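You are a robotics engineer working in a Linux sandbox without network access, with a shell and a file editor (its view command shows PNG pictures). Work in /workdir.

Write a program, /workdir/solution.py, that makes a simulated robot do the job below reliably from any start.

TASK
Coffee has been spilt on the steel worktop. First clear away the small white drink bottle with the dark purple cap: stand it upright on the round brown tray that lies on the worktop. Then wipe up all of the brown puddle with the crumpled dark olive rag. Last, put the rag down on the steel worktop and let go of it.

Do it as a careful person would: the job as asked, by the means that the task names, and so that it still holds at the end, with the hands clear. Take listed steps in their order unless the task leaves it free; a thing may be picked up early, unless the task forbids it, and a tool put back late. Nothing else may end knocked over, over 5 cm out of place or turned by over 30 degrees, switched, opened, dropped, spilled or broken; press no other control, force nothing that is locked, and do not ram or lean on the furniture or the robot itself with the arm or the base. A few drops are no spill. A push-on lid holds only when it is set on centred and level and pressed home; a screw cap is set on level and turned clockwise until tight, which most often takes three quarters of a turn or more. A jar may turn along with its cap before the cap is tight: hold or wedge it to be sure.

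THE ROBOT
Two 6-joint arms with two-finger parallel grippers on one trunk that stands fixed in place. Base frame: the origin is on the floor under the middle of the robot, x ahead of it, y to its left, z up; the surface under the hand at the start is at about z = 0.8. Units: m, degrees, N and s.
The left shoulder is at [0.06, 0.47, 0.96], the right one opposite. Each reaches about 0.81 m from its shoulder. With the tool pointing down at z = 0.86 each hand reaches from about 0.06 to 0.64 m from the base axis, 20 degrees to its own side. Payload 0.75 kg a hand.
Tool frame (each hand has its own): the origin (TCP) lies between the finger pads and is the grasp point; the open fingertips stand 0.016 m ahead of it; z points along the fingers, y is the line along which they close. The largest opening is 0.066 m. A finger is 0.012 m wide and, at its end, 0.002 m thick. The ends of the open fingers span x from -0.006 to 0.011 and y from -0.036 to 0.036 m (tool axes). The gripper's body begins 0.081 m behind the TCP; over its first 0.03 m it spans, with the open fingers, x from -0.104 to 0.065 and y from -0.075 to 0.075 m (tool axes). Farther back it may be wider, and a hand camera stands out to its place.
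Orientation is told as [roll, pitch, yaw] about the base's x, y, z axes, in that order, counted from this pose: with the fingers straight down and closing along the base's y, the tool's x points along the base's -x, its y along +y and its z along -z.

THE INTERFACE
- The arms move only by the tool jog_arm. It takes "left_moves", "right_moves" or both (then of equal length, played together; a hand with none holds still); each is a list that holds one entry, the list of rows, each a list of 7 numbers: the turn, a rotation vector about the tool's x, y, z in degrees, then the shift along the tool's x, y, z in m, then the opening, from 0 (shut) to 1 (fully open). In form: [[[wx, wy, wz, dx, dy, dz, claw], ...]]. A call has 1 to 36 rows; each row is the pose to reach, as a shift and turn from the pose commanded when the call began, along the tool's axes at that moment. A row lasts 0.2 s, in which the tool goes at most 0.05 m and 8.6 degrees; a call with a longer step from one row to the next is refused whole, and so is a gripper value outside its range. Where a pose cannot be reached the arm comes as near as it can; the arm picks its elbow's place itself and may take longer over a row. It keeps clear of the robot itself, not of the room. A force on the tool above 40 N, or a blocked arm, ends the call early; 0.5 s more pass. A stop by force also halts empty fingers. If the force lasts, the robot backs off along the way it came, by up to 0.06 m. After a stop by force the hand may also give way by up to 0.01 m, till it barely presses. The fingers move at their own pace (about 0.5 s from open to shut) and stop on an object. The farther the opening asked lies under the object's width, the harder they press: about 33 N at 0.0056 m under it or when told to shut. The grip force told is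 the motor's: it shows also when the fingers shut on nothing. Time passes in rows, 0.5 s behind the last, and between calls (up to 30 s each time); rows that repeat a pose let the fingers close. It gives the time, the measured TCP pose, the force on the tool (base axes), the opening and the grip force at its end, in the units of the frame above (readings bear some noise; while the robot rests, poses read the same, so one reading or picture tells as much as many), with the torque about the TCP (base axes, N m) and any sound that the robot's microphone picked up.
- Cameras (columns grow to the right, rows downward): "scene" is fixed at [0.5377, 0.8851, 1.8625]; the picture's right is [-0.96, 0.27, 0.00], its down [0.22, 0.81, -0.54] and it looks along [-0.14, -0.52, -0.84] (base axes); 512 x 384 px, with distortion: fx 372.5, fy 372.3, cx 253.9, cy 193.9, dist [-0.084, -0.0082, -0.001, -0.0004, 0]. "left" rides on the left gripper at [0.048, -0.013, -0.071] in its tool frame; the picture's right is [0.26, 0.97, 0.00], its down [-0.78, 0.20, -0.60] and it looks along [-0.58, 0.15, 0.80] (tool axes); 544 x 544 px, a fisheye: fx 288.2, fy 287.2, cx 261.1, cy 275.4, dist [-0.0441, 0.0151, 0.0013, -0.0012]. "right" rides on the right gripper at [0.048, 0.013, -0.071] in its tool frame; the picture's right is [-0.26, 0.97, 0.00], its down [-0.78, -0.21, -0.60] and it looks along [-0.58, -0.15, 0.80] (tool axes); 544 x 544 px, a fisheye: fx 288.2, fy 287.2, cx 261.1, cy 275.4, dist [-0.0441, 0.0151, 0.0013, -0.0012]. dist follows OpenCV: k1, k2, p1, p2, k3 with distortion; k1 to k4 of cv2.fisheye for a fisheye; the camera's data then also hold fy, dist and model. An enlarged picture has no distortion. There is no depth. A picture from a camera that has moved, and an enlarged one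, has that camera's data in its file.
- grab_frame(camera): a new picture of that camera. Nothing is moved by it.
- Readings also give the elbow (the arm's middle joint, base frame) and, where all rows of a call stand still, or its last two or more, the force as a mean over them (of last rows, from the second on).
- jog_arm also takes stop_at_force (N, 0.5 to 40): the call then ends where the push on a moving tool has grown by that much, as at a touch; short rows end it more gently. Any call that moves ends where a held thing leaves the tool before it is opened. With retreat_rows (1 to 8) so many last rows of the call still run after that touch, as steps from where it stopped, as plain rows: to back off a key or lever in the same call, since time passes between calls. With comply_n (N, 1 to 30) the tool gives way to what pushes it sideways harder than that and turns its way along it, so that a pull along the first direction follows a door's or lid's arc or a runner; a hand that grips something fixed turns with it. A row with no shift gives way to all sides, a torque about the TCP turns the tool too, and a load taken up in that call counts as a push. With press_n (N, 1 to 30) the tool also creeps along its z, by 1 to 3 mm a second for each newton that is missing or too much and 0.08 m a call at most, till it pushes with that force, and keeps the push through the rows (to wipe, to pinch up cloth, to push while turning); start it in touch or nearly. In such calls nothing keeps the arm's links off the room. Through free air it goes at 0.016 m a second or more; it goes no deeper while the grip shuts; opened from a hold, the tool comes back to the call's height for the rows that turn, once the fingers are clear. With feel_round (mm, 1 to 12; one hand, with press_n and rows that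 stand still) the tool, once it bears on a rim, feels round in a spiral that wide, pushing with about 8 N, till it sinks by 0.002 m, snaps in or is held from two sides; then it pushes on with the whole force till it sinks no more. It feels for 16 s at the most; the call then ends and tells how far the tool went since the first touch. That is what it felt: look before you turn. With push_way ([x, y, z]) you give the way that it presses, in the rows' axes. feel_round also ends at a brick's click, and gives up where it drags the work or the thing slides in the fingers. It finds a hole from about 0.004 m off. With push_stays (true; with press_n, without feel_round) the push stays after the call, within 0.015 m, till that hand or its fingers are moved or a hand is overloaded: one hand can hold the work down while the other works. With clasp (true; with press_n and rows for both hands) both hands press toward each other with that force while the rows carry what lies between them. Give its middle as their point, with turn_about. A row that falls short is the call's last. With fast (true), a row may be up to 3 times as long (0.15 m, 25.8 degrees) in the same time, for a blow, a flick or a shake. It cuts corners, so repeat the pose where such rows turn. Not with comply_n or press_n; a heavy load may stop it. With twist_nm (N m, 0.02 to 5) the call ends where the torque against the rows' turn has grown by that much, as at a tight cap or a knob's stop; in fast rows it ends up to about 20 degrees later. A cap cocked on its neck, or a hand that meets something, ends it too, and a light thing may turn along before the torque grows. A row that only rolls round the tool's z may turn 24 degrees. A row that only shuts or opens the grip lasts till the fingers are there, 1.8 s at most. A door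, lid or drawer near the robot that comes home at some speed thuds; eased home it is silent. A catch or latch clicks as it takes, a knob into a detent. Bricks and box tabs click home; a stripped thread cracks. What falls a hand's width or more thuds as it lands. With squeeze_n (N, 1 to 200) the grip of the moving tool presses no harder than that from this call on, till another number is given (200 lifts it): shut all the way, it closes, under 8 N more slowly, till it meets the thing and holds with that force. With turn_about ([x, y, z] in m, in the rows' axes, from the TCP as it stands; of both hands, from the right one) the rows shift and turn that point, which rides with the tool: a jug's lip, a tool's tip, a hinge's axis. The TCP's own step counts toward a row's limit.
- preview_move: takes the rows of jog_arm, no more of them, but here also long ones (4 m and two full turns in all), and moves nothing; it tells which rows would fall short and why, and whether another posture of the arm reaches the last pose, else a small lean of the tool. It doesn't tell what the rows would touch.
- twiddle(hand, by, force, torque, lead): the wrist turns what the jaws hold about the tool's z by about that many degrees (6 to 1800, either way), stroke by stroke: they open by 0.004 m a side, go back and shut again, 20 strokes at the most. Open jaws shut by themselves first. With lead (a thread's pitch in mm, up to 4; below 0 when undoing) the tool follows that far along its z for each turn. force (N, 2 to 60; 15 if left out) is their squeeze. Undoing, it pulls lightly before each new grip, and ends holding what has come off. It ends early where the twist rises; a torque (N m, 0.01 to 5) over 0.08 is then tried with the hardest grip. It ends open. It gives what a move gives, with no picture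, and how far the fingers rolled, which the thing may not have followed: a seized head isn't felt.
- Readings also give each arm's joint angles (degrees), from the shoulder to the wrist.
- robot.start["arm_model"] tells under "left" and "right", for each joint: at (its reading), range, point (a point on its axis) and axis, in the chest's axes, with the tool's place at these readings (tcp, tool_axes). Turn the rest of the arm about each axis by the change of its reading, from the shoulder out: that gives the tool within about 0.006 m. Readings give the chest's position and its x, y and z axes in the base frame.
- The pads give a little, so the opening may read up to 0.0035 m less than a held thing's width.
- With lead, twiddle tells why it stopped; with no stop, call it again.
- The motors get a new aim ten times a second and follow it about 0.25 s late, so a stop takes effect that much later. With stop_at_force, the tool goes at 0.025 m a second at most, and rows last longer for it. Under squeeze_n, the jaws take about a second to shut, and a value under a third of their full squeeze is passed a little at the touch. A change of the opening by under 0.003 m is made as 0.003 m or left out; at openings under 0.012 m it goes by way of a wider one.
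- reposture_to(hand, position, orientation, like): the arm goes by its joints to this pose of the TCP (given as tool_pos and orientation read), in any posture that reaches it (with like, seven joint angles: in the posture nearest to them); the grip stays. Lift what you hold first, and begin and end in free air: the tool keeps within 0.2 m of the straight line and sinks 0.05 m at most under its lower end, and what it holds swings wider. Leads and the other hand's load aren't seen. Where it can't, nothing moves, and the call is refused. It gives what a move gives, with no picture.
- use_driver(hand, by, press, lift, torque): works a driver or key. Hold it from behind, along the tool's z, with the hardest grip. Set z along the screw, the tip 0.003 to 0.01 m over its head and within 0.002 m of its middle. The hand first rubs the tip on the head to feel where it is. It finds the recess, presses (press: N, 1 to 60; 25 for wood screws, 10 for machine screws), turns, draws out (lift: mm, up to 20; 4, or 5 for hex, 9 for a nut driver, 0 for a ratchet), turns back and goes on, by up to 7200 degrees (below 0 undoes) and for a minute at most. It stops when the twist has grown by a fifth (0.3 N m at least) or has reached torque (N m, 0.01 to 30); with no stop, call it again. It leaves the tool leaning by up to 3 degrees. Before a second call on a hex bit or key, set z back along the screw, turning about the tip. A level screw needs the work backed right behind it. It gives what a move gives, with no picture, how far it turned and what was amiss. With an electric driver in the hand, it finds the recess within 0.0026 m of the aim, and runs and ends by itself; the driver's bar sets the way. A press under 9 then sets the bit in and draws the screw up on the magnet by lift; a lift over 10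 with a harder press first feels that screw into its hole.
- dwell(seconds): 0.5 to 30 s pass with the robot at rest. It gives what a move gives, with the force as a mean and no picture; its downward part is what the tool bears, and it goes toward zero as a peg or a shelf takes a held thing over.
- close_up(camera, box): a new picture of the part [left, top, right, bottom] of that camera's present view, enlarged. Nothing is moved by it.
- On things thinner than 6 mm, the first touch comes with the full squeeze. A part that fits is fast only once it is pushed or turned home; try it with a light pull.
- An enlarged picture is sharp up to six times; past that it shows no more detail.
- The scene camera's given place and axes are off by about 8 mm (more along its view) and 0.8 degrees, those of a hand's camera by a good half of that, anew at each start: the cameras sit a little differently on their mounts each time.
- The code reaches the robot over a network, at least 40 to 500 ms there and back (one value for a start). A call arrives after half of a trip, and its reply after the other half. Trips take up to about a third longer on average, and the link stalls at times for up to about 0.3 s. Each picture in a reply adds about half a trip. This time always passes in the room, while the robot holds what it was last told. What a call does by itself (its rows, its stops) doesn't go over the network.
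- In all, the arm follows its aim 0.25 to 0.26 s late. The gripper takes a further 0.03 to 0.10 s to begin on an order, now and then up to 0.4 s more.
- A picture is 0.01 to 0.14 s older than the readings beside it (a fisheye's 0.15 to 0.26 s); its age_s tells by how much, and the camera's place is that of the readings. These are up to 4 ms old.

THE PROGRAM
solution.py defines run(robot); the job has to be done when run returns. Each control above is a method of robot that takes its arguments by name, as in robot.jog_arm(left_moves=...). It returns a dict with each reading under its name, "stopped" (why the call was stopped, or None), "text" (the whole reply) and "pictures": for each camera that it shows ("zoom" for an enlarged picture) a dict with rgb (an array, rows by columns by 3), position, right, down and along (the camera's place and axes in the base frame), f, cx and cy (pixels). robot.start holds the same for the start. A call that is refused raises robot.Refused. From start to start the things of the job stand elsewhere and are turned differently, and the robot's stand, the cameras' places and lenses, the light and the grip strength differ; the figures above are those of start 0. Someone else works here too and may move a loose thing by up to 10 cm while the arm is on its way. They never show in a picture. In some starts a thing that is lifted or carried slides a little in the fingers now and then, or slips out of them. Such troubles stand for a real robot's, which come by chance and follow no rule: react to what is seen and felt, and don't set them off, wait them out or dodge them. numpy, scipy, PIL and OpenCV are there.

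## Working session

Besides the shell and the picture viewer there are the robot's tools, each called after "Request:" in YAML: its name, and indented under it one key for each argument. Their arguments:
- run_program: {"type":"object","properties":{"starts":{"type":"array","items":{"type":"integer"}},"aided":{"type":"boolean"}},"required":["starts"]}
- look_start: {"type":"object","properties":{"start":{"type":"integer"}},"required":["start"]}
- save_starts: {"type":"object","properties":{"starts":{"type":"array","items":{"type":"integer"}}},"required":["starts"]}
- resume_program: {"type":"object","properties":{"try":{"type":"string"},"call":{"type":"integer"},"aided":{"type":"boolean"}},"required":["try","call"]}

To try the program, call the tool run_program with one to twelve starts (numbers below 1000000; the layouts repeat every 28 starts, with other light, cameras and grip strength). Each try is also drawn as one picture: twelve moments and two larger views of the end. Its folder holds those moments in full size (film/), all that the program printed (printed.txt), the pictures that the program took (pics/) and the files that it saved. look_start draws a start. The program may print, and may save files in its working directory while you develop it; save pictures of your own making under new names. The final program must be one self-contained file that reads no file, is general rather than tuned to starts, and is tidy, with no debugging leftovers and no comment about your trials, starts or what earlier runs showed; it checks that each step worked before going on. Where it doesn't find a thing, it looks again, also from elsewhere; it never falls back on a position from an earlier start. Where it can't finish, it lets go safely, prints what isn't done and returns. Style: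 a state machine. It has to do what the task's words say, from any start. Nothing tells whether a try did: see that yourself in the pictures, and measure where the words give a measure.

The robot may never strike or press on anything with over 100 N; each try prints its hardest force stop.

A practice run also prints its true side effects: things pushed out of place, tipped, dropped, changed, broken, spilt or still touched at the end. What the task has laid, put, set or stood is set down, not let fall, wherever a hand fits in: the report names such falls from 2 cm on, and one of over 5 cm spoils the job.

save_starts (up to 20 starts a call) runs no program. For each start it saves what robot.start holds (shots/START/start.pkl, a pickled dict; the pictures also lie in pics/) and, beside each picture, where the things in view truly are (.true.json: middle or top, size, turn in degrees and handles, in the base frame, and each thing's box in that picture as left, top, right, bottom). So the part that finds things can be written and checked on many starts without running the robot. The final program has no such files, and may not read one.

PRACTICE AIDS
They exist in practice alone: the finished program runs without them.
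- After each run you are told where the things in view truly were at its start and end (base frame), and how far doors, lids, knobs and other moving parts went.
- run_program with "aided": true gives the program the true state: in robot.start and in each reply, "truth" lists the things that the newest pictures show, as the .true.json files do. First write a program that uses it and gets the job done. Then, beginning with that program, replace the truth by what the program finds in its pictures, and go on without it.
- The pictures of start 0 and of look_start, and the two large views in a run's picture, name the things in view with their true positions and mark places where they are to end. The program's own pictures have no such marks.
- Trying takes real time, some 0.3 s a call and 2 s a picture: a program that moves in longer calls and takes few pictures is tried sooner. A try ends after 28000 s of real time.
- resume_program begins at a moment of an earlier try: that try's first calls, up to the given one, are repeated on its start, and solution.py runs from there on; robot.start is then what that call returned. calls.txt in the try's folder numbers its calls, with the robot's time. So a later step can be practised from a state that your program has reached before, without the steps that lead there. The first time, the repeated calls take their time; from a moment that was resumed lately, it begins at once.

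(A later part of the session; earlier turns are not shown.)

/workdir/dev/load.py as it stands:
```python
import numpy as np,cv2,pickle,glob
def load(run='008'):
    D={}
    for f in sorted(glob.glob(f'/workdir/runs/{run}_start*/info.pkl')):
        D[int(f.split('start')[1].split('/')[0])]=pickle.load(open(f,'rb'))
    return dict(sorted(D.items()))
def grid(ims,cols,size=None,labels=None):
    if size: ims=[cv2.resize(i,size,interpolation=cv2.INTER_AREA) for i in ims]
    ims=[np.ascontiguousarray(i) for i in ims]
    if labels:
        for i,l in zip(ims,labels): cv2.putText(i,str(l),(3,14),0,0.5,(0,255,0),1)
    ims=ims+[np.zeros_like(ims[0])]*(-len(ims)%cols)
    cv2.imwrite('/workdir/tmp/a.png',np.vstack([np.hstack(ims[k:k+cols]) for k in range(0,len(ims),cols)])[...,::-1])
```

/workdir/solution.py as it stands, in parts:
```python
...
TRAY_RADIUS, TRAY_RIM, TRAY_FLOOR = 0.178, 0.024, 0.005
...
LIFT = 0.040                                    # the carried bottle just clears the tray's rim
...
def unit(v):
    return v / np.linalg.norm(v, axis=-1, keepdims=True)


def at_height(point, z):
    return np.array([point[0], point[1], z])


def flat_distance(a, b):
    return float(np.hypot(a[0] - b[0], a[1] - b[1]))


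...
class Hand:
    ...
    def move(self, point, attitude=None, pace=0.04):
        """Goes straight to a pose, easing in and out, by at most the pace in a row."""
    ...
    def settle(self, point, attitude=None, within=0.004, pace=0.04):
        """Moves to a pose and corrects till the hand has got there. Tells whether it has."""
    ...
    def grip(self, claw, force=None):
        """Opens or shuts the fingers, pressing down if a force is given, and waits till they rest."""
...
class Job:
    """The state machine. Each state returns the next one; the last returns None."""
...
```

View /workdir/tmp/a.png

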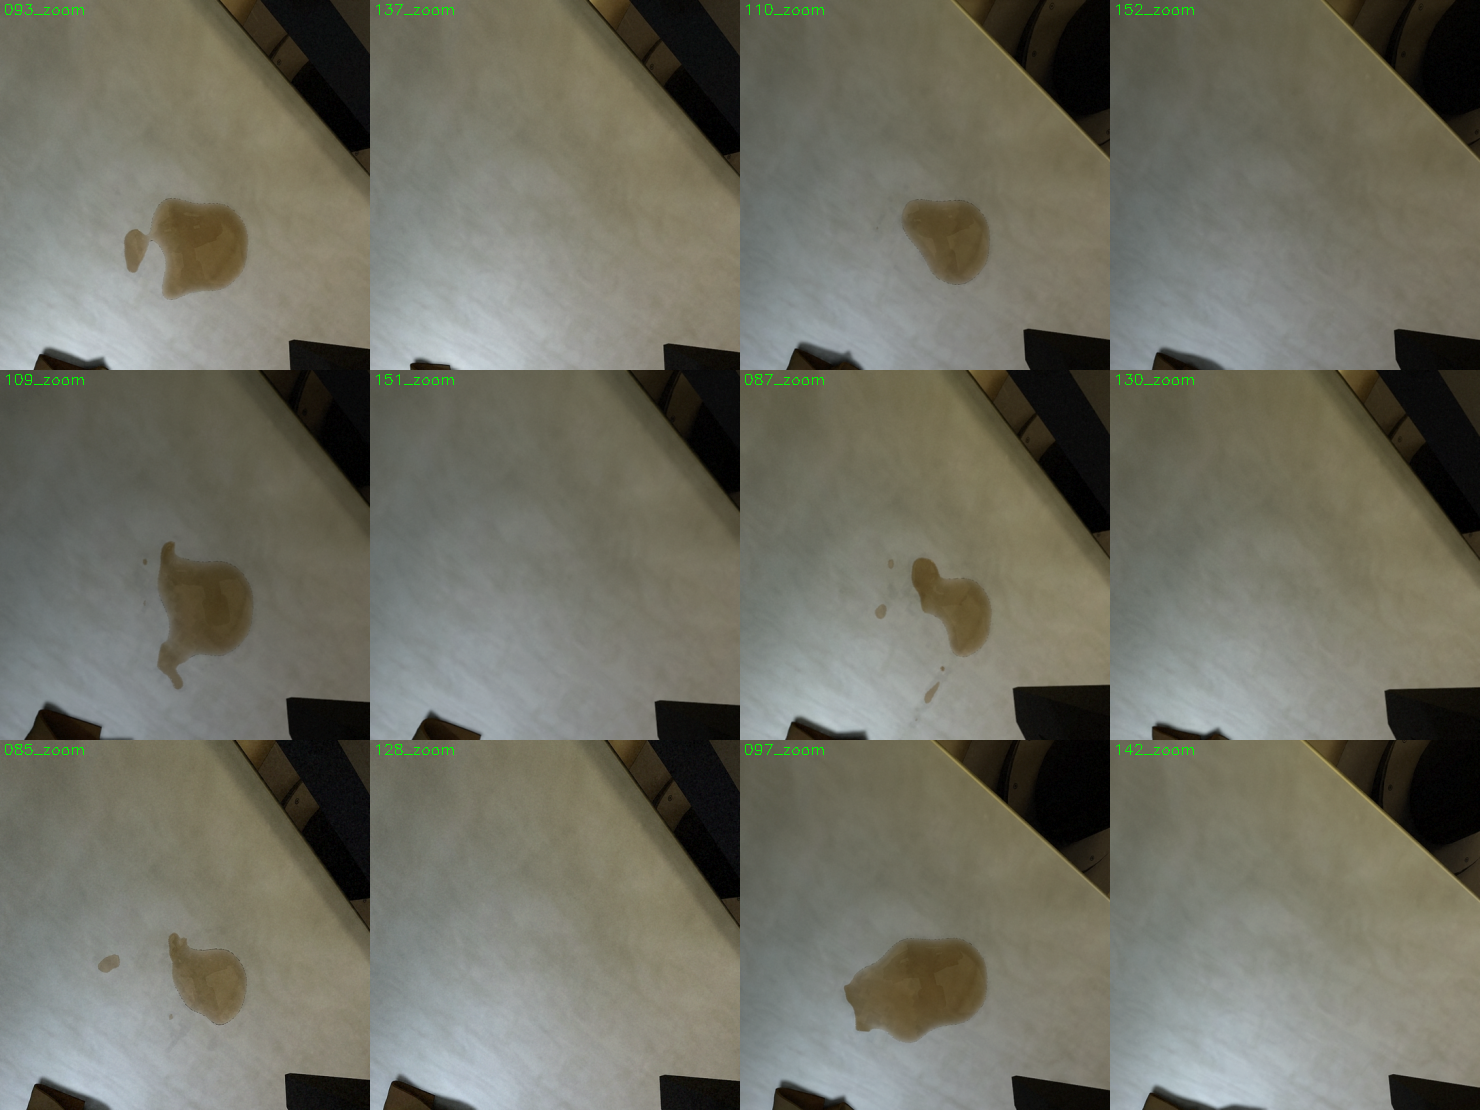

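```bash
cd /workdir; for s in 57 58; do awk '/== grasp_cap/{c++} c==1' runs/019_start$s/trace.txt | head -32 | cut -c1-230; echo; done; grep -l "left the tool" runs/*/trace.txt
```

```text
== grasp_cap
  8 t12.8 l n8 d[-0.     0.028  0.078] [0.4308, -0.0277, 1.0092] [0.4, -47.9, -53.6] F [-11.0, 15.5, -1.8] op 0.0659  
  9 grab_frame {'camera': 'left'} [('yogh', [0.442, -0.053, 0.893], 0), ('serv', [0.53, 0.18, 0.812], 0), ('wipi', [0.578, -0.125, 0.814], None)]
     find_cap [ 0.4495 -0.0529  0.976 ]
  10 t14.6 l n5 d[ 0.004 -0.     0.046] [0.4502, -0.054, 0.9781] [0.1, -48.2, -53.0] F [-12.9, 17.6, -0.1] op 0.0659  
  11 grab_frame {'camera': 'left'} [('yogh', [0.442, -0.053, 0.893], 0), ('serv', [0.53, 0.18, 0.812], 0), ('wipi', [0.578, -0.125, 0.814], None)]
     find_cap [ 0.4513 -0.055   0.9761]
  12 t16.9 l n6 d[0. 0. 0.] [0.4512, -0.0551, 0.9777] [0.2, -48.3, -53.3] F [-12.2, 16.7, -0.1] op 0.0365  
  13 t17.7 l n1 d[0. 0. 0.] [0.4513, -0.0551, 0.9777] [0.3, -48.3, -53.3] F [-11.8, 15.0, 0.1] op 0.0365  
== carry_bottle
  14 t19.2 l n5 d[-0.03   0.    -0.027] [0.4521, -0.0539, 0.9957] [-0.1, -46.2, -53.1] F [-10.3, 11.7, -11.2] op 0.0364  
  15 t20.6 l n4 d[-0.016 -0.    -0.015] [0.4547, -0.0539, 1.0003] [0.2, -46.6, -52.7] F [-0.6, 1.5, -13.3] op 0.0364  
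  16 t21.8 l n3 d[-0.013  0.    -0.012] [0.4538, -0.0542, 1.0174] [0.3, -48.4, -53.1] F [7.0, -7.9, -9.3] op 0.0364  
  17 t22.9 l n3 d[ 0.008  0.016 -0.009] [0.457, -0.0383, 1.0229] [0.2, -49.0, -51.9] F [19.1, -24.6, -0.5] op 0.0364  
  18 t25.1 l n8 d[ 0.03   0.057 -0.027] [0.4784, 0.0301, 1.0202] [-0.2, -48.6, -46.2] F [18.4, -20.1, -2.2] op 0.0364  
  19 t27.4 l n8 d[ 0.025  0.061 -0.025] [0.4982, 0.0947, 1.0296] [-1.2, -49.5, -39.3] F [0.3, -1.4, 0.4] op 0.0 stopped in row 7 (left hand): the held thing left the tool; the commanded pose is now the measured one 
== recover_bottle
  20 t29.6 l n6 d[0. 0. 0.] [0.4982, 0.0947, 1.0297] [-1.2, -49.5, -39.3] F [-3.1, 2.1, -1.2] op 0.0657  
  21 t30.4 l n1 d[0. 0. 0.] [0.4983, 0.0947, 1.0297] [-1.2, -49.5, -39.3] F [-3.7, 1.3, -1.4] op 0.0657  
  22 t31.9 l n5 d[-0.  -0.  -0.1] [0.4441, 0.1433, 1.089] [-0.8, -49.0, -39.5] F [14.4, -10.9, 3.1] op 0.0657  
== find_bottle
  23 t34.1 l n8 d[ 0.073 -0.108 -0.1  ] [0.2769, 0.1429, 1.0953] [0.6, -24.6, -56.8] F [1.6, -0.2, -9.8] op 0.0657  
  24 grab_frame {'camera': 'left'} [('yogh', [0.488, 0.061, 0.898], 0), ('serv', [0.53, 0.18, 0.812], 0), ('wipi', [0.578, -0.125, 0.814], None)]
     find_cap [0.4955 0.0364 0.9816]
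     find_tray None
  25 grab_frame {'camera': 'scene'} [('yogh', [0.488, 0.061, 0.898], 0), ('serv', [0.53, 0.18, 0.812], 0), ('wipi', [0.578, -0.125, 0.814], None)]
     find_tray [0.535 0.205 0.805]
== choose_carrier
== hover_by_cap
  26 t36.8 l n8 d[-0.112  0.108  0.076] [0.4365, 0.0916, 1.0873] [-0.5, -40.7, -44.7] F [-13.1, 11.2, -6.8] op 0.0657  
  27 grab_frame {'camera': 'left'} [('yogh', [0.488, 0.061, 0.898], 0), ('serv', [0.53, 0.18, 0.812], 0), ('wipi', [0.578, -0.125, 0.814], None)]
     find_cap [0.4993 0.0627 0.9789]

== grasp_cap
  9 t15.0 l n7 d[-0.001 -0.01   0.074] [0.3995, -0.0435, 1.0151] [-0.2, -46.4, -56.4] F [-11.5, 17.1, -2.4] op 0.066  
  10 t16.0 l n2 d[ 0.    -0.002 -0.003] [0.3977, -0.0449, 1.0158] [0.4, -46.4, -56.8] F [-7.8, 13.3, -3.2] op 0.066  
  11 grab_frame {'camera': 'left'} [('yogh', [0.415, -0.067, 0.893], 0), ('serv', [0.48, 0.18, 0.812], 0), ('wipi', [0.528, -0.125, 0.814], None)]
     find_cap [ 0.4171 -0.075   0.9807]
  12 t18.2 l n5 d[ 0.001 -0.001  0.05 ] [0.4143, -0.0744, 0.9836] [0.2, -46.1, -57.2] F [-12.4, 19.6, -1.9] op 0.066  
  13 t19.3 l n2 d[0.001 0.002 0.003] [0.4168, -0.0756, 0.9816] [-0.3, -46.2, -56.6] F [-14.0, 18.5, -2.5] op 0.066  
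  14 grab_frame {'camera': 'left'} [('yogh', [0.415, -0.067, 0.893], 0), ('serv', [0.48, 0.18, 0.812], 0), ('wipi', [0.528, -0.125, 0.814], None)]
     find_cap [ 0.4163 -0.0748  0.9807]
  15 t22.0 l n6 d[0. 0. 0.] [0.4171, -0.0763, 0.9816] [-0.4, -46.3, -56.6] F [-9.3, 11.1, 1.1] op 0.0361  
  16 t22.9 l n1 d[0. 0. 0.] [0.4172, -0.0765, 0.9816] [-0.5, -46.3, -56.5] F [-8.0, 10.9, 1.0] op 0.036  
== carry_bottle
  17 t24.6 l n5 d[-0.029 -0.    -0.028] [0.4172, -0.0764, 1.003] [-0.5, -44.7, -56.5] F [-8.4, 11.4, -9.2] op 0.036  
  18 t25.9 l n3 d[-0.013 -0.    -0.013] [0.4187, -0.076, 1.005] [-0.3, -44.9, -56.4] F [-1.8, 1.8, -12.1] op 0.036  
  19 t27.2 l n3 d[-0.012 -0.    -0.012] [0.4182, -0.0767, 1.0161] [-0.8, -45.8, -56.0] F [-0.7, 1.4, -14.2] op 0.036  
  20 t29.2 l n3 d[ 0.005  0.015 -0.013] [0.4232, -0.0587, 1.0417] [-0.2, -48.2, -55.6] F [-5.4, 8.1, -4.8] op 0.0 stopped in row 3 (left hand): the held thing left the tool; the commanded pose is now the measured one 
== recover_bottle
  21 t31.9 l n6 d[0. 0. 0.] [0.4233, -0.0587, 1.0421] [-0.3, -48.3, -55.5] F [-4.8, 6.2, -3.7] op 0.066  
  22 t32.8 l n1 d[0. 0. 0.] [0.4233, -0.0588, 1.0422] [-0.3, -48.3, -55.5] F [-4.3, 6.6, -2.6] op 0.066  
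  23 t34.5 l n5 d[-0.  -0.  -0.1] [0.3839, -0.0012, 1.0984] [-0.3, -47.5, -55.5] F [11.7, -19.2, 4.5] op 0.066  
== find_bottle
  24 t36.8 l n8 d[ 0.117 -0.006 -0.13 ] [0.2798, 0.1418, 1.1053] [0.2, -25.8, -56.4] F [9.7, -12.9, 7.2] op 0.066  
  25 grab_frame {'camera': 'left'} [('yogh', [0.436, -0.05, 0.893], 0), ('serv', [0.48, 0.18, 0.812], 0), ('wipi', [0.528, -0.125, 0.814], None)]
     find_cap [ 0.4457 -0.0514  0.9812]
     find_tray [0.49  0.18  0.805]
  26 grab_frame {'camera': 'scene'} [('yogh', [0.436, -0.05, 0.893], 0), ('serv', [0.48, 0.18, 0.812], 0), ('wipi', [0.528, -0.125, 0.814], None)]
     find_tray [0.485 0.17  0.805]
== choose_carrier
== hover_by_cap
  27 t39.9 l n8 d[-0.132  0.027  0.109] [0.3869, 0.0233, 1.0713] [-0.2, -46.1, -53.5] F [-10.5, 13.5, -4.3] op 0.066  
  28 grab_frame {'camera': 'left'} [('yogh', [0.436, -0.05, 0.893], 0), ('serv', [0.48, 0.18, 0.812], 0), ('wipi', [0.528, -0.125, 0.814], None)]
     find_cap [ 0.4406 -0.059   0.9797]

runs/009_start16/trace.txt
runs/012_start42/trace.txt
runs/016_start43/trace.txt
runs/016_start46/trace.txt
runs/016_start9/trace.txt
runs/018_start50/trace.txt
runs/018_start52/trace.txt
runs/019_start57/trace.txt
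runs/019_start58/trace.txt
```

```bash
cd /workdir; cat dev/bottleonly.py dev/nostart.py; cat > dev/rimdrop.py <<'E'
# dev: lets go of the bottle once, over the tray's rim (needs aided)
_carry = Job.carry_bottle
def _drop(self):
    Job.carry_bottle = _carry
    hand = self.carrier
    truth = {x["name"][:4]: np.array(x["centre"]) for x in self.robot.start["truth"] if "centre" in x}
    rng = np.random.default_rng(int(abs(hand.position[0]) * 1e4))
    off = rng.uniform(-0.035, 0.025)
    bottle, tray = truth["yogh"], truth["serv"]
    to = hand.position + unit(at_height(tray - bottle, 0)) * (flat_distance(tray, bottle) - TRAY_RADIUS - off)
    hand.settle(at_height(hand.position, self.cap_z + LIFT), within=0.008, pace=0.016)
    hand.move(at_height(to, self.cap_z + LIFT), pace=0.016)
    print("drop at", round(off, 3), hand.position[2] - self.cap_z)
    hand.grip(1.0)
    return self.recover_bottle
_drop.__name__ = "carry_bottle"
Job.carry_bottle = _drop
E
cat src/*.py dev/rimdrop.py dev/bottleonly.py dev/trace.py > solution.py; python3 -m py_compile solution.py
```

```text
Job.find_spill = lambda self: None
def _init(self, robot, name):
    self.robot, self.name, self.shoulder, self.claw = robot, name, SHOULDER[name], 1.0
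    self._read(robot.start)
    self._brightest = View(robot.grab_frame(camera=name)["pictures"][name], name)
    self._stated_lens = self.lens = (self._brightest.position - self.position) @ self.attitude
    self._first_attitude = self.attitude
Hand.__init__ = _init
```

Request:
run_program:
  starts: [62,63,64,65,66,67,68,69]
  aided: true

```text
start 62: the program ran to its end; ended at 74 s after 44 calls; force stops 0; side effects: yoghurt drink tipped; yoghurt drink was dropped, not set down; picture: runs/020_start62/film.png
truly, at the start (base frame, m): yoghurt drink bottle middle [0.459, -0.048, 0.893], turned -82.0 degrees; serving tray middle [0.53, 0.18, 0.812], turned -90.0 degrees; wiping rag middle [0.578, -0.125, 0.814], its own corners [[0.513, -0.073, 0.802], [0.602, -0.043, 0.802], [0.583, -0.035, 0.804], [0.509, -0.235, 0.811]], 31% lying open; steel worktop top [0.55, 0.2, 0.8], turned -90.0 degrees; bottle cap middle [0.459, -0.048, 0.98], turned -82.0 degrees; saucer middle [0.57, 0.439, 0.81], turned -90.0 degrees
truly, at the end (base frame, m): yoghurt drink bottle middle [0.568, 0.135, 0.836], turned -20.0 degrees; serving tray middle [0.53, 0.18, 0.812], turned -90.0 degrees; wiping rag middle [0.578, -0.125, 0.814], its own corners [[0.513, -0.073, 0.802], [0.602, -0.043, 0.802], [0.583, -0.035, 0.804], [0.509, -0.235, 0.811]], 31% lying open; steel worktop top [0.55, 0.2, 0.8], turned -90.0 degrees; scale power key middle [0.49, -0.412, 0.823], slid to -0.0 (shut 0.0, open 0.002); coffee cup middle [0.361, 0.713, 0.834], turned -178.0 degrees; scale tare key middle [0.509, -0.547, 0.823], slid to -0.0 (shut 0.0, open 0.002); bar scale middle [0.556, -0.472, 0.815], turned -82.0 degrees; coffee cup middle [0.558, 0.578, 0.834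], turned -117.0 degrees; bottle cap middle [0.678, -0.49, 1.106], turned 20.0 degrees; saucer middle [0.57, 0.439, 0.81], turned -90.0 degrees; blood orange syrup bottle middle [0.678, -0.49, 0.957], turned 20.0 degrees
truly, parts that move: scale power key slides from 0 (shut) to 2 (open) mm: -0 at the start, -0 to -0 on the way, -0 at the end; scale tare key slides from 0 (shut) to 2 (open) mm: -0 at the start, -0 to -0 on the way, -0 at the end
drop at -0.033 0.04290000000000005
Stopped: no upright bottle in sight. Not done: stand the bottle on the tray, wipe up the puddle, put the rag down.
find_bott@0 choose_ca@6 hover_by_@6 grasp_cap@8 carry_bot@20 recover_b@26 find_bott@29 t 73.8

start 63: the program ran to its end; ended at 77 s after 52 calls; force stops 0; side effects: none; picture: runs/020_start63/film.png
truly, at the start (base frame, m): yoghurt drink bottle middle [0.414, -0.075, 0.893], turned 85.0 degrees; serving tray middle [0.48, 0.18, 0.812], turned -90.0 degrees; wiping rag middle [0.528, -0.125, 0.814], its own corners [[0.463, -0.073, 0.802], [0.552, -0.043, 0.802], [0.533, -0.036, 0.804], [0.459, -0.235, 0.811]], 31% lying open; steel worktop top [0.5, 0.2, 0.8], turned -90.0 degrees; bottle cap middle [0.414, -0.075, 0.98], turned 85.0 degrees; scale power key middle [0.44, -0.413, 0.823], slid to -0.0 (shut 0.0, open 0.002); mint sprig middle [0.673, -0.233, 0.837], turned -90.0 degrees; bottle cap middle [0.686, -0.303, 0.949], turned -110.0 degrees; ribbed glass middle [0.673, -0.233, 0.836], turned -90.0 degrees; bar spoon middle [0.736, -0.175, 0.959], turned 132.0 degrees; steel muddler middle [0.719, -0.204, 0.883], turned -90.0 degrees; squeeze bottle middle [0.686, -0.303, 0.869], turned -110.0 degrees; bar spoon middle [0.772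, -0.106, 0.958], turned -8.0 degrees; long muddler middle [0.772, -0.18, 0.977], turned -90.0 degrees
truly, at the end (base frame, m): yoghurt drink bottle middle [0.499, 0.181, 0.898], turned 96.0 degrees; serving tray middle [0.48, 0.18, 0.812], turned -90.0 degrees; wiping rag middle [0.528, -0.125, 0.814], its own corners [[0.463, -0.073, 0.802], [0.552, -0.043, 0.802], [0.533, -0.036, 0.804], [0.459, -0.235, 0.811]], 31% lying open; steel worktop top [0.5, 0.2, 0.8], turned -90.0 degrees; scale power key middle [0.44, -0.413, 0.823], slid to -0.0 (shut 0.0, open 0.002); scale tare key middle [0.459, -0.547, 0.823], slid to -0.0 (shut 0.0, open 0.002); bottle cap middle [0.628, -0.49, 1.106], turned 20.0 degrees; coffee cup middle [0.311, 0.713, 0.834], turned -178.0 degrees; bar scale middle [0.506, -0.472, 0.815], turned -82.0 degrees; coffee cup middle [0.508, 0.578, 0.834], turned -117.0 degrees; saucer middle [0.521, 0.439, 0.81], turned -90.0 degrees; bottle cap middle [0.499, 0.181, 0.985], turned 96.0 degrees; blood orange syrup bottle middle [0.628, -0.49, 0.957], turned 20.0 degrees; bottle cap middle [0.664, -0.396, 1.034], turned -98.0 degrees; bottle cap middle [0.648, -0.668, 1.034], turned -145.0 degrees; coconut milk bottle middle [0.664, -0.396, 0.919], turned -98.0 degrees
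truly, parts that move: scale power key slides from 0 (shut) to 2 (open) mm: -0 at the start, -0 to -0 on the way, -0 at the end; scale tare key slides from 0 (shut) to 2 (open) mm: -0 at the start, -0 to -0 on the way, -0 at the end
drop at 0.022 0.04420000000000002
Done: the bottle stands on the tray, the puddle is wiped up, the rag is put down.
find_bott@0 choose_ca@5 hover_by_@5 grasp_cap@7 carry_bot@13 recover_b@19 find_bott@22 choose_ca@25 hover_by_@25 grasp_cap@27 set_bottl@42 check_bot@48 find_spil@52 t 76.8

start 64: the program ran to its end; ended at 60 s after 39 calls; force stops 0; side effects: yoghurt drink tipped; yoghurt drink was dropped, not set down; picture: runs/020_start64/film.png
truly, at the start (base frame, m): yoghurt drink bottle middle [0.447, -0.059, 0.893], turned -178.0 degrees; serving tray middle [0.53, 0.18, 0.812], turned -90.0 degrees; wiping rag middle [0.578, -0.125, 0.814], its own corners [[0.513, -0.073, 0.802], [0.602, -0.043, 0.802], [0.583, -0.035, 0.804], [0.509, -0.235, 0.811]], 31% lying open; steel worktop top [0.55, 0.2, 0.8], turned -90.0 degrees; bottle cap middle [0.447, -0.059, 0.98], turned -178.0 degrees; scale power key middle [0.49, -0.412, 0.823], slid to -0.0 (shut 0.0, open 0.002); mint sprig middle [0.723, -0.233, 0.837], turned -90.0 degrees; ribbed glass middle [0.723, -0.233, 0.836], turned -90.0 degrees; bottle cap middle [0.736, -0.303, 0.949], turned -110.0 degrees
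truly, at the end (base frame, m): yoghurt drink bottle middle [0.493, 0.142, 0.836], turned 166.0 degrees; serving tray middle [0.53, 0.18, 0.812], turned -90.0 degrees; wiping rag middle [0.578, -0.125, 0.814], its own corners [[0.513, -0.073, 0.802], [0.602, -0.043, 0.802], [0.583, -0.035, 0.804], [0.509, -0.235, 0.811]], 31% lying open; steel worktop top [0.55, 0.2, 0.8], turned -90.0 degrees; scale power key middle [0.49, -0.412, 0.823], slid to -0.0 (shut 0.0, open 0.002); scale tare key middle [0.509, -0.547, 0.823], slid to -0.0 (shut 0.0, open 0.002); coffee cup middle [0.361, 0.713, 0.834], turned -178.0 degrees; bar scale middle [0.556, -0.472, 0.815], turned -82.0 degrees; coffee cup middle [0.558, 0.578, 0.834], turned -117.0 degrees; bottle cap middle [0.678, -0.49, 1.106], turned 20.0 degrees; saucer middle [0.57, 0.439, 0.81], turned -90.0 degrees; bottle cap middle [0.514, 0.225, 0.837], turned 166.0 degrees; blood orange syrup bottle middle [0.678, -0.49, 0.957], turned 20.0 degrees
truly, parts that move: scale power key slides from 0 (shut) to 2 (open) mm: -0 at the start, -0 to -0 on the way, -0 at the end; scale tare key slides from 0 (shut) to 2 (open) mm: -0 at the start, -0 to -0 on the way, -0 at the end
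drop at -0.026 0.04239999999999999
Stopped: no upright bottle in sight. Not done: stand the bottle on the tray, wipe up the puddle, put the rag down.
find_bott@0 choose_ca@6 hover_by_@6 grasp_cap@8 carry_bot@15 recover_b@21 find_bott@24 t 59.9

start 65: the program ran to its end; ended at 67 s after 37 calls; force stops 0; side effects: yoghurt drink tipped; picture: runs/020_start65/film.png
truly, at the start (base frame, m): yoghurt drink bottle middle [0.407, -0.045, 0.893], turned 5.0 degrees; serving tray middle [0.48, 0.18, 0.812], turned -90.0 degrees; wiping rag middle [0.528, -0.125, 0.814], its own corners [[0.463, -0.073, 0.802], [0.552, -0.043, 0.802], [0.533, -0.036, 0.804], [0.459, -0.235, 0.811]], 31% lying open; steel worktop top [0.5, 0.2, 0.8], turned -90.0 degrees; bottle cap middle [0.407, -0.045, 0.98], turned 5.0 degrees; saucer middle [0.521, 0.439, 0.81], turned -90.0 degrees; scale power key middle [0.44, -0.413, 0.823], slid to -0.0 (shut 0.0, open 0.002)
truly, at the end (base frame, m): yoghurt drink bottle middle [0.479, 0.147, 0.836], turned -18.0 degrees; serving tray middle [0.48, 0.18, 0.812], turned -90.0 degrees; wiping rag middle [0.528, -0.125, 0.814], its own corners [[0.463, -0.073, 0.802], [0.552, -0.043, 0.802], [0.533, -0.036, 0.804], [0.459, -0.235, 0.811]], 31% lying open; steel worktop top [0.5, 0.2, 0.8], turned -90.0 degrees; scale power key middle [0.44, -0.413, 0.823], slid to -0.0 (shut 0.0, open 0.002); scale tare key middle [0.459, -0.547, 0.823], slid to -0.0 (shut 0.0, open 0.002); bottle cap middle [0.628, -0.49, 1.106], turned 20.0 degrees; coffee cup middle [0.311, 0.713, 0.834], turned -178.0 degrees; bar scale middle [0.506, -0.472, 0.815], turned -82.0 degrees; coffee cup middle [0.508, 0.578, 0.834], turned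 -117.0 degrees; saucer middle [0.521, 0.439, 0.81], turned -90.0 degrees; blood orange syrup bottle middle [0.628, -0.49, 0.957], turned 20.0 degrees; bottle cap middle [0.664, -0.396, 1.034], turned -98.0 degrees; bottle cap middle [0.506, 0.229, 0.837], turned -18.0 degrees; bottle cap middle [0.648, -0.668, 1.034], turned -145.0 degrees; coffee cup middle [0.495, 0.748, 0.834], turned -156.0 degrees
truly, parts that move: scale power key slides from 0 (shut) to 2 (open) mm: -0 at the start, -0 to -0 on the way, -0 at the end; scale tare key slides from 0 (shut) to 2 (open) mm: -0 at the start, -0 to -0 on the way, -0 at the end
drop at -0.019 0.04430000000000012
Stopped: no upright bottle in sight. Not done: stand the bottle on the tray, wipe up the puddle, put the rag down.
find_bott@0 choose_ca@5 hover_by_@5 grasp_cap@7 carry_bot@13 recover_b@19 find_bott@22 t 67.2

start 66: the program ran to its end; ended at 83 s after 44 calls; force stops 0; side effects: yoghurt drink tipped; yoghurt drink was dropped, not set down; picture: runs/020_start66/film.png
truly, at the start (base frame, m): yoghurt drink bottle middle [0.414, -0.082, 0.893], turned 84.0 degrees; serving tray middle [0.459, 0.157, 0.812], turned -90.0 degrees; wiping rag middle [0.528, -0.125, 0.814], its own corners [[0.463, -0.073, 0.802], [0.552, -0.043, 0.802], [0.533, -0.036, 0.804], [0.459, -0.235, 0.811]], 31% lying open; steel worktop top [0.5, 0.2, 0.8], turned -90.0 degrees; bottle cap middle [0.414, -0.082, 0.98], turned 84.0 degrees; scale power key middle [0.44, -0.413, 0.823], slid to -0.0 (shut 0.0, open 0.002); bottle cap middle [0.686, -0.303, 0.949], turned -110.0 degrees; mint sprig middle [0.673, -0.233, 0.837], turned -90.0 degrees; bottle cap middle [0.664, -0.396, 1.034],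 turned -98.0 degrees; ribbed glass middle [0.673, -0.233, 0.836], turned -90.0 degrees; squeeze bottle middle [0.686, -0.303, 0.869], turned -110.0 degrees; bar scale middle [0.506, -0.472, 0.815], turned -82.0 degrees; bar spoon middle [0.736, -0.175, 0.959], turned 132.0 degrees; steel muddler middle [0.719, -0.204, 0.883], turned -90.0 degrees; coconut milk bottle middle [0.664, -0.396, 0.919], turned -98.0 degrees; bottle cap middle [0.628, -0.49, 1.106], turned 20.0 degrees
truly, at the end (base frame, m): yoghurt drink bottle middle [0.482, 0.112, 0.836], turned 168.0 degrees; serving tray middle [0.459, 0.157, 0.812], turned -90.0 degrees; wiping rag middle [0.528, -0.125, 0.814], its own corners [[0.463, -0.073, 0.802], [0.552, -0.043, 0.802], [0.533, -0.036, 0.804], [0.459, -0.235, 0.811]], 31% lying open; steel worktop top [0.5, 0.2, 0.8], turned -90.0 degrees; scale power key middle [0.44, -0.413, 0.823], slid to -0.0 (shut 0.0, open 0.002); scale tare key middle [0.459, -0.547, 0.823], slid to -0.0 (shut 0.0, open 0.002); bottle cap middle [0.628, -0.49, 1.106], turned 20.0 degrees; coffee cup middle [0.311, 0.713, 0.834], turned -178.0 degrees; bar scale middle [0.506, -0.472, 0.815], turned -82.0 degrees; coffee cup middle [0.508, 0.578, 0.834], turned -117.0 degrees; saucer middle [0.521, 0.439, 0.81], turned -90.0 degrees; blood orange syrup bottle middle [0.628, -0.49, 0.957], turned 20.0 degrees; bottle cap middle [0.664, -0.396, 1.034], turned -98.0 degrees; bottle cap middle [0.648, -0.668, 1.034], turned -145.0 degrees; bottle cap middle [0.501, 0.197, 0.837], turned 168.0 degrees; coconut milk bottle middle [0.664, -0.396, 0.919], turned -98.0 degrees
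truly, parts that move: scale power key slides from 0 (shut) to 2 (open) mm: -0 at the start, -0 to -0 on the way, -0 at the end; scale tare key slides from 0 (shut) to 2 (open) mm: -0 at the start, -0 to -0 on the way, -0 at the end
drop at -0.027 0.04420000000000002
Stopped: no upright bottle in sight. Not done: stand the bottle on the tray, wipe up the puddle, put the rag down.
find_bott@0 choose_ca@6 hover_by_@6 grasp_cap@8 carry_bot@20 recover_b@26 find_bott@29 t 82.3

start 67: the program ran to its end; ended at 154 s after 79 calls; force stops 0; side effects: yoghurt drink tipped; yoghurt drink was dropped, not set down; yoghurt drink bottle was let fall 7 cm into its place; picture: runs/020_start67/film.png
truly, at the start (base frame, m): yoghurt drink bottle middle [0.41, -0.009, 0.893], turned -103.0 degrees; serving tray middle [0.48, 0.23, 0.812], turned -90.0 degrees; wiping rag middle [0.528, -0.075, 0.814], its own corners [[0.463, -0.023, 0.802], [0.552, 0.007, 0.802], [0.533, 0.015, 0.804], [0.459, -0.185, 0.811]], 31% lying open; steel worktop top [0.5, 0.25, 0.8], turned -90.0 degrees; bottle cap middle [0.41, -0.009, 0.98], turned -103.0 degrees; scale power key middle [0.44, -0.362, 0.823], slid to -0.0 (shut 0.0, open 0.002); saucer middle [0.52, 0.489, 0.81], turned -90.0 degrees; mint sprig middle [0.673, -0.183, 0.837], turned -90.0 degrees; bottle cap middle [0.686, -0.253, 0.949], turned -110.0 degrees; ribbed glass middle [0.673, -0.183, 0.836], turned -90.0 degrees; bar spoon middle [0.736, -0.125, 0.959], turned 132.0 degrees; steel muddler middle [0.719, -0.154, 0.883], turned -90.0 degrees; squeeze bottle middle [0.686, -0.253, 0.869], turned -110.0 degrees; long muddler middle [0.772, -0.129, 0.977], turned -90.0 degrees; bar spoon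 middle [0.772, -0.056, 0.958], turned -8.0 degrees; bar scale middle [0.506, -0.422, 0.815], turned -82.0 degrees
truly, at the end (base frame, m): yoghurt drink bottle middle [0.38, -0.062, 0.831], turned -15.0 degrees; serving tray middle [0.48, 0.23, 0.812], turned -90.0 degrees; wiping rag middle [0.528, -0.075, 0.814], its own corners [[0.463, -0.023, 0.802], [0.552, 0.007, 0.802], [0.533, 0.015, 0.804], [0.459, -0.185, 0.811]], 31% lying open; steel worktop top [0.5, 0.25, 0.8], turned -90.0 degrees; scale tare key middle [0.459, -0.497, 0.823], slid to -0.0 (shut 0.0, open 0.002); scale power key middle [0.44, -0.362, 0.823], slid to -0.0 (shut 0.0, open 0.002); bottle cap middle [0.628, -0.44, 1.106], turned 20.0 degrees; bar scale middle [0.506, -0.422, 0.815], turned -82.0 degrees; saucer middle [0.52, 0.489, 0.81], turned -90.0 degrees; coffee cup middle [0.508, 0.628, 0.834], turned -117.0 degrees; coffee cup middle [0.311, 0.763, 0.834], turned -178.0 degrees; blood orange syrup bottle middle [0.628, -0.44, 0.957], turned 20.0 degrees; bottle cap middle [0.648, -0.618, 1.034], turned -145.0 degrees; bottle cap middle [0.664, -0.346, 1.034], turned -98.0 degrees; bottle cap middle [0.358, -0.145, 0.832], turned -15.0 degrees
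truly, parts that move: scale power key slides from 0 (shut) to 2 (open) mm: -0 at the start, -0 to -0 on the way, -0 at the end; scale tare key slides from 0 (shut) to 2 (open) mm: -0 at the start, -0 to -0 on the way, -0 at the end
drop at -0.003 0.04409999999999992
Stopped: no success at the step 'find_bottle'. Not done: stand the bottle on the tray, wipe up the puddle, put the rag down.
find_bott@0 choose_ca@6 hover_by_@6 grasp_cap@8 carry_bot@14 recover_b@20 find_bott@23 choose_ca@26 hover_by_@27 find_bott@29 choose_ca@34 hover_by_@35 find_bott@37 choose_ca@42 hover_by_@43 find_bott@45 choose_ca@50 hover_by_@51 find_bott@53 choose_ca@58 hover_by_@59 find_bott@61 choose_ca@66 hover_by_@67 find_bott@69 choose_ca@74 hover_by_@75 t 153.9

start 68: the program ran to its end; ended at 65 s after 37 calls; force stops 0; side effects: yoghurt drink tipped; yoghurt drink was dropped, not set down; picture: runs/020_start68/film.png
truly, at the start (base frame, m): yoghurt drink bottle middle [0.415, -0.061, 0.893], turned 83.0 degrees; serving tray middle [0.48, 0.23, 0.812], turned -90.0 degrees; wiping rag middle [0.528, -0.075, 0.814], its own corners [[0.463, -0.023, 0.802], [0.552, 0.007, 0.802], [0.533, 0.015, 0.804], [0.459, -0.185, 0.811]], 31% lying open; steel worktop top [0.5, 0.25, 0.8], turned -90.0 degrees; bottle cap middle [0.415, -0.061, 0.98], turned 84.0 degrees; scale power key middle [0.44, -0.362, 0.823], slid to -0.0 (shut 0.0, open 0.002); bottle cap middle [0.686, -0.253, 0.949], turned -110.0 degrees; mint sprig middle [0.673, -0.183, 0.837], turned -90.0 degrees; bottle cap middle [0.664, -0.346, 1.034], turned -98.0 degrees; ribbed glass middle [0.673, -0.183, 0.836], turned -90.0 degrees; bar scale middle [0.506, -0.422, 0.815], turned -82.0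 degrees; squeeze bottle middle [0.686, -0.253, 0.869], turned -110.0 degrees; steel muddler middle [0.719, -0.154, 0.883], turned -90.0 degrees; bar spoon middle [0.736, -0.125, 0.959], turned 132.0 degrees; coconut milk bottle middle [0.664, -0.346, 0.919], turned -98.0 degrees; scale tare key middle [0.459, -0.497, 0.823], slid to -0.0 (shut 0.0, open 0.002)
truly, at the end (base frame, m): yoghurt drink bottle middle [0.521, 0.166, 0.836], turned 164.0 degrees; serving tray middle [0.48, 0.23, 0.812], turned -90.0 degrees; wiping rag middle [0.528, -0.075, 0.814], its own corners [[0.463, -0.023, 0.802], [0.552, 0.007, 0.802], [0.533, 0.015, 0.804], [0.459, -0.185, 0.811]], 31% lying open; steel worktop top [0.5, 0.25, 0.8], turned -90.0 degrees; scale tare key middle [0.459, -0.497, 0.823], slid to -0.0 (shut 0.0, open 0.002); scale power key middle [0.44, -0.362, 0.823], slid to -0.0 (shut 0.0, open 0.002); bottle cap middle [0.628, -0.44, 1.106], turned 20.0 degrees; bar scale middle [0.506, -0.422, 0.815], turned -82.0 degrees; saucer middle [0.52, 0.489, 0.81], turned -90.0 degrees; coffee cup middle [0.508, 0.628, 0.834], turned -117.0 degrees; blood orange syrup bottle middle [0.628, -0.44, 0.957], turned 20.0 degrees; coffee cup middle [0.311, 0.763, 0.834], turned -178.0 degrees; bottle cap middle [0.648, -0.618, 1.034], turned -145.0 degrees; bottle cap middle [0.664, -0.346, 1.034], turned -98.0 degrees; bottle cap middle [0.545, 0.249, 0.837], turned 164.0 degrees; bottle cap middle [0.72, -0.462, 1.081], turned -140.0 degrees
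truly, parts that move: scale power key slides from 0 (shut) to 2 (open) mm: -0 at the start, -0 to -0 on the way, -0 at the end; scale tare key slides from 0 (shut) to 2 (open) mm: -0 at the start, -0 to -0 on the way, -0 at the end
drop at -0.015 0.04760000000000009
Stopped: no upright bottle in sight. Not done: stand the bottle on the tray, wipe up the puddle, put the rag down.
find_bott@0 choose_ca@5 hover_by_@5 grasp_cap@7 carry_bot@13 recover_b@19 find_bott@22 t 64.7

start 69: the program ran to its end; ended at 79 s after 49 calls; force stops 0; side effects: yoghurt drink tipped; yoghurt drink was dropped, not set down; picture: runs/020_start69/film.png
truly, at the start (base frame, m): yoghurt drink bottle middle [0.455, -0.012, 0.893], turned 85.0 degrees; serving tray middle [0.53, 0.23, 0.812], turned -90.0 degrees; wiping rag middle [0.578, -0.075, 0.814], its own corners [[0.513, -0.023, 0.802], [0.602, 0.007, 0.802], [0.583, 0.015, 0.804], [0.509, -0.185, 0.811]], 31% lying open; steel worktop top [0.55, 0.25, 0.8], turned -90.0 degrees; bottle cap middle [0.455, -0.012, 0.98], turned 85.0 degrees; bar scale middle [0.556, -0.422, 0.815], turned -82.0 degrees; bottle cap middle [0.736, -0.253, 0.949], turned -110.0 degrees; mint sprig middle [0.723, -0.183, 0.837], turned -90.0 degrees; ribbed glass middle [0.723, -0.183, 0.836], turned -90.0 degrees; bottle cap middle [0.714, -0.346, 1.034], turned -98.0 degrees
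truly, at the end (base frame, m): yoghurt drink bottle middle [0.53, 0.19, 0.836], turned 161.0 degrees; serving tray middle [0.53, 0.23, 0.812], turned -90.0 degrees; wiping rag middle [0.578, -0.075, 0.814], its own corners [[0.513, -0.023, 0.802], [0.602, 0.007, 0.802], [0.583, 0.015, 0.804], [0.509, -0.185, 0.811]], 31% lying open; steel worktop top [0.55, 0.25, 0.8], turned -90.0 degrees; scale tare key middle [0.509, -0.497, 0.823], slid to -0.0 (shut 0.0, open 0.002); scale power key middle [0.49, -0.362, 0.823], slid to -0.0 (shut 0.0, open 0.002); coffee cup middle [0.361, 0.763, 0.834], turned -178.0 degrees; bar scale middle [0.556, -0.422, 0.815], turned -82.0 degrees; bottle cap middle [0.678, -0.44, 1.106], turned 20.0 degrees; saucer middle [0.57, 0.489, 0.81], turned -90.0 degrees; coffee cup middle [0.558, 0.628, 0.834], turned -117.0 degrees; bottle cap middle [0.557, 0.272, 0.837], turned 161.0 degrees; blood orange syrup bottle middle [0.678, -0.44, 0.957], turned 20.0 degrees
truly, parts that move: scale tare key slides from 0 (shut) to 2 (open) mm: -0 at the start, -0 to -0 on the way, -0 at the end; scale power key slides from 0 (shut) to 2 (open) mm: -0 at the start, -0 to -0 on the way, -0 at the end
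drop at -0.028 0.04210000000000014
Stopped: no upright bottle in sight. Not done: stand the bottle on the tray, wipe up the puddle, put the rag down.
find_bott@0 choose_ca@6 hover_by_@6 grasp_cap@8 carry_bot@14 recover_b@20 find_bott@23 choose_ca@30 hover_by_@31 find_bott@33 t 79.4
```

```bash
cd /workdir; for s in 62 64 67; do grep -n "grab_frame" runs/020_start$s/trace.txt | cut -c1-60 | tr '\n' ' '; echo; done; cat dev/views.py; python3 - <<'E'
import pickle
s=pickle.load(open('shots/0/start.pkl','rb'))
for j in s['arm_model']['left']['joints'] if 'joints' in s['arm_model']['left'] else [s['arm_model']['left']]: print(j)
print({k:v for k,v in s['arm_model']['left'].items() if k!='joints'})
E
```

```text
6:  5 grab_frame {'camera': 'left'} [('yogh', [0.459, -0.048 9:  6 grab_frame {'camera': 'scene'} [('yogh', [0.459, -0.04 14:  8 grab_frame {'camera': 'left'} [('yogh', [0.459, -0.04 23:  15 grab_frame {'camera': 'left'} [('yogh', [0.459, -0.0 27:  18 grab_frame {'camera': 'left'} [('yogh', [0.459, -0.0 44:  31 grab_frame {'camera': 'left'} [('yogh', [0.568, 0.13 47:  32 grab_frame {'camera': 'scene'} [('yogh', [0.568, 0.1 52:  35 grab_frame {'camera': 'right'} [('yogh', [0.568, 0.1 55:  36 grab_frame {'camera': 'scene'} [('yogh', [0.568, 0.1 60:  39 grab_frame {'camera': 'left'} [('yogh', [0.568, 0.13 63:  40 grab_frame {'camera': 'scene'} [('yogh', [0.568, 0.1 67:  42 grab_frame {'camera': 'left'} [('yogh', [0.568, 0.13 70:  43 grab_frame {'camera': 'scene'} [('yogh', [0.568, 0.1 
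6:  5 grab_frame {'camera': 'left'} [('yogh', [0.447, -0.059 9:  6 grab_frame {'camera': 'scene'} [('yogh', [0.447, -0.05 14:  8 grab_frame {'camera': 'left'} [('yogh', [0.447, -0.05 19:  11 grab_frame {'camera': 'left'} [('yogh', [0.447, -0.0 22:  13 grab_frame {'camera': 'left'} [('yogh', [0.447, -0.0 39:  26 grab_frame {'camera': 'left'} [('yogh', [0.493, 0.14 42:  27 grab_frame {'camera': 'scene'} [('yogh', [0.493, 0.1 47:  30 grab_frame {'camera': 'right'} [('yogh', [0.493, 0.1 50:  31 grab_frame {'camera': 'scene'} [('yogh', [0.493, 0.1 55:  34 grab_frame {'camera': 'left'} [('yogh', [0.493, 0.14 58:  35 grab_frame {'camera': 'scene'} [('yogh', [0.493, 0.1 62:  37 grab_frame {'camera': 'left'} [('yogh', [0.493, 0.14 65:  38 grab_frame {'camera': 'scene'} [('yogh', [0.493, 0.1 
6:  5 grab_frame {'camera': 'left'} [('yogh', [0.41, -0.009, 9:  6 grab_frame {'camera': 'scene'} [('yogh', [0.41, -0.009 14:  8 grab_frame {'camera': 'left'} [('yogh', [0.41, -0.009 18:  10 grab_frame {'camera': 'left'} [('yogh', [0.41, -0.00 21:  12 grab_frame {'camera': 'left'} [('yogh', [0.41, -0.00 38:  25 grab_frame {'camera': 'left'} [('yogh', [0.38, -0.06 41:  26 grab_frame {'camera': 'scene'} [('yogh', [0.38, -0.0 48:  29 grab_frame {'camera': 'right'} [('yogh', [0.38, -0.0 54:  33 grab_frame {'camera': 'left'} [('yogh', [0.38, -0.06 57:  34 grab_frame {'camera': 'scene'} [('yogh', [0.38, -0.0 64:  37 grab_frame {'camera': 'right'} [('yogh', [0.38, -0.0 70:  41 grab_frame {'camera': 'left'} [('yogh', [0.38, -0.06 73:  42 grab_frame {'camera': 'scene'} [('yogh', [0.38, -0.0 80:  45 grab_frame {'camera': 'right'} [('yogh', [0.38, -0.0 86:  49 grab_frame {'camera': 'left'} [('yogh', [0.38, -0.06 89:  50 grab_frame {'camera': 'scene'} [('yogh', [0.38, -0.0 96:  53 grab_frame {'camera': 'right'}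 [('yogh', [0.38, -0.0 102:  57 grab_frame {'camera': 'left'} [('yogh', [0.38, -0.0 105:  58 grab_frame {'camera': 'scene'} [('yogh', [0.38, -0. 112:  61 grab_frame {'camera': 'right'} [('yogh', [0.38, -0. 118:  65 grab_frame {'camera': 'left'} [('yogh', [0.38, -0.0 121:  66 grab_frame {'camera': 'scene'} [('yogh', [0.38, -0. 128:  69 grab_frame {'camera': 'right'} [('yogh', [0.38, -0. 134:  73 grab_frame {'camera': 'left'} [('yogh', [0.38, -0.0 137:  74 grab_frame {'camera': 'scene'} [('yogh', [0.38, -0. 144:  77 grab_frame {'camera': 'right'} [('yogh', [0.38, -0. 
import sys,pickle,glob
exec(open('/workdir/dev/load.py').read())
ims=[];lab=[]
for a in sys.argv[2:]:
    d,ns=a.split(':'); V,_=pickle.load(open(f'/workdir/runs/{d}/views.pkl','rb'))
    for n,st,c,p in V:
        if str(n) in ns.split(','):
            im=p['rgb']; s=370/max(im.shape[:2]); im=cv2.resize(im,None,fx=s,fy=s,interpolation=cv2.INTER_AREA)
            o=np.zeros((370,370,3),np.uint8); o[:im.shape[0],:im.shape[1]]=(255*(im/255.)**0.75)
            ims.append(o); lab.append(f'{d} {n} {st}')
grid(ims,int(sys.argv[1]),None,lab)
{'at': [52.13, 18.17, 0.0, 72.56, -0.03, 90.05, 52.05], 'range': [[-175.0, 175.0], [-104.0, 70.0], [0.0, 0.0], [2.0, 178.0], [-175.0, 175.0], [-105.0, 126.0], [-175.0, 175.0]], 'point': [[0.06, 0.47, -0.0481], [0.06, 0.47, 0.0], [0.06, 0.47, 0.0], [0.1522, 0.3515, 0.2665], [0.2749, 0.1936, 0.2639], [0.3363, 0.1147, 0.2627], [0.3355, 0.1158, 0.1579]], 'axis': [[0.0, 0.0, -1.0], [0.7894, 0.6138, 0.0], [0.0, 0.0, 0.0], [0.7894, 0.6138, 0.0], [-0.6138, 0.7894, 0.0127], [0.7894, 0.6138, 0.0004], [0.008, -0.011, 0.9999]], 'slides': [False, False, False, False, False, False, False], 'tcp': [0.3348, 0.1169, 0.0629], 'tool_axes': [[-1.0, 0.0006, 0.0072], [0.0007, 0.9999, 0.011], [-0.0072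, 0.011, -0.9999]]}
{'at': [52.13, 18.17, 0.0, 72.56, -0.03, 90.05, 52.05], 'range': [[-175.0, 175.0], [-104.0, 70.0], [0.0, 0.0], [2.0, 178.0], [-175.0, 175.0], [-105.0, 126.0], [-175.0, 175.0]], 'point': [[0.06, 0.47, -0.0481], [0.06, 0.47, 0.0], [0.06, 0.47, 0.0], [0.1522, 0.3515, 0.2665], [0.2749, 0.1936, 0.2639], [0.3363, 0.1147, 0.2627], [0.3355, 0.1158, 0.1579]], 'axis': [[0.0, 0.0, -1.0], [0.7894, 0.6138, 0.0], [0.0, 0.0, 0.0], [0.7894, 0.6138, 0.0], [-0.6138, 0.7894, 0.0127], [0.7894, 0.6138, 0.0004], [0.008, -0.011, 0.9999]], 'slides': [False, False, False, False, False, False, False], 'tcp': [0.3348, 0.1169, 0.0629], 'tool_axes': [[-1.0, 0.0006, 0.0072], [0.0007, 0.9999, 0.011], [-0.0072, 0.011, -0.9999]]}
```

```bash
cd /workdir; python3 dev/views.py 4 020_start62:31,32,35,39 020_start64:26,27,34,37 020_start67:25,26,29,33
```

```text
(no output)
```

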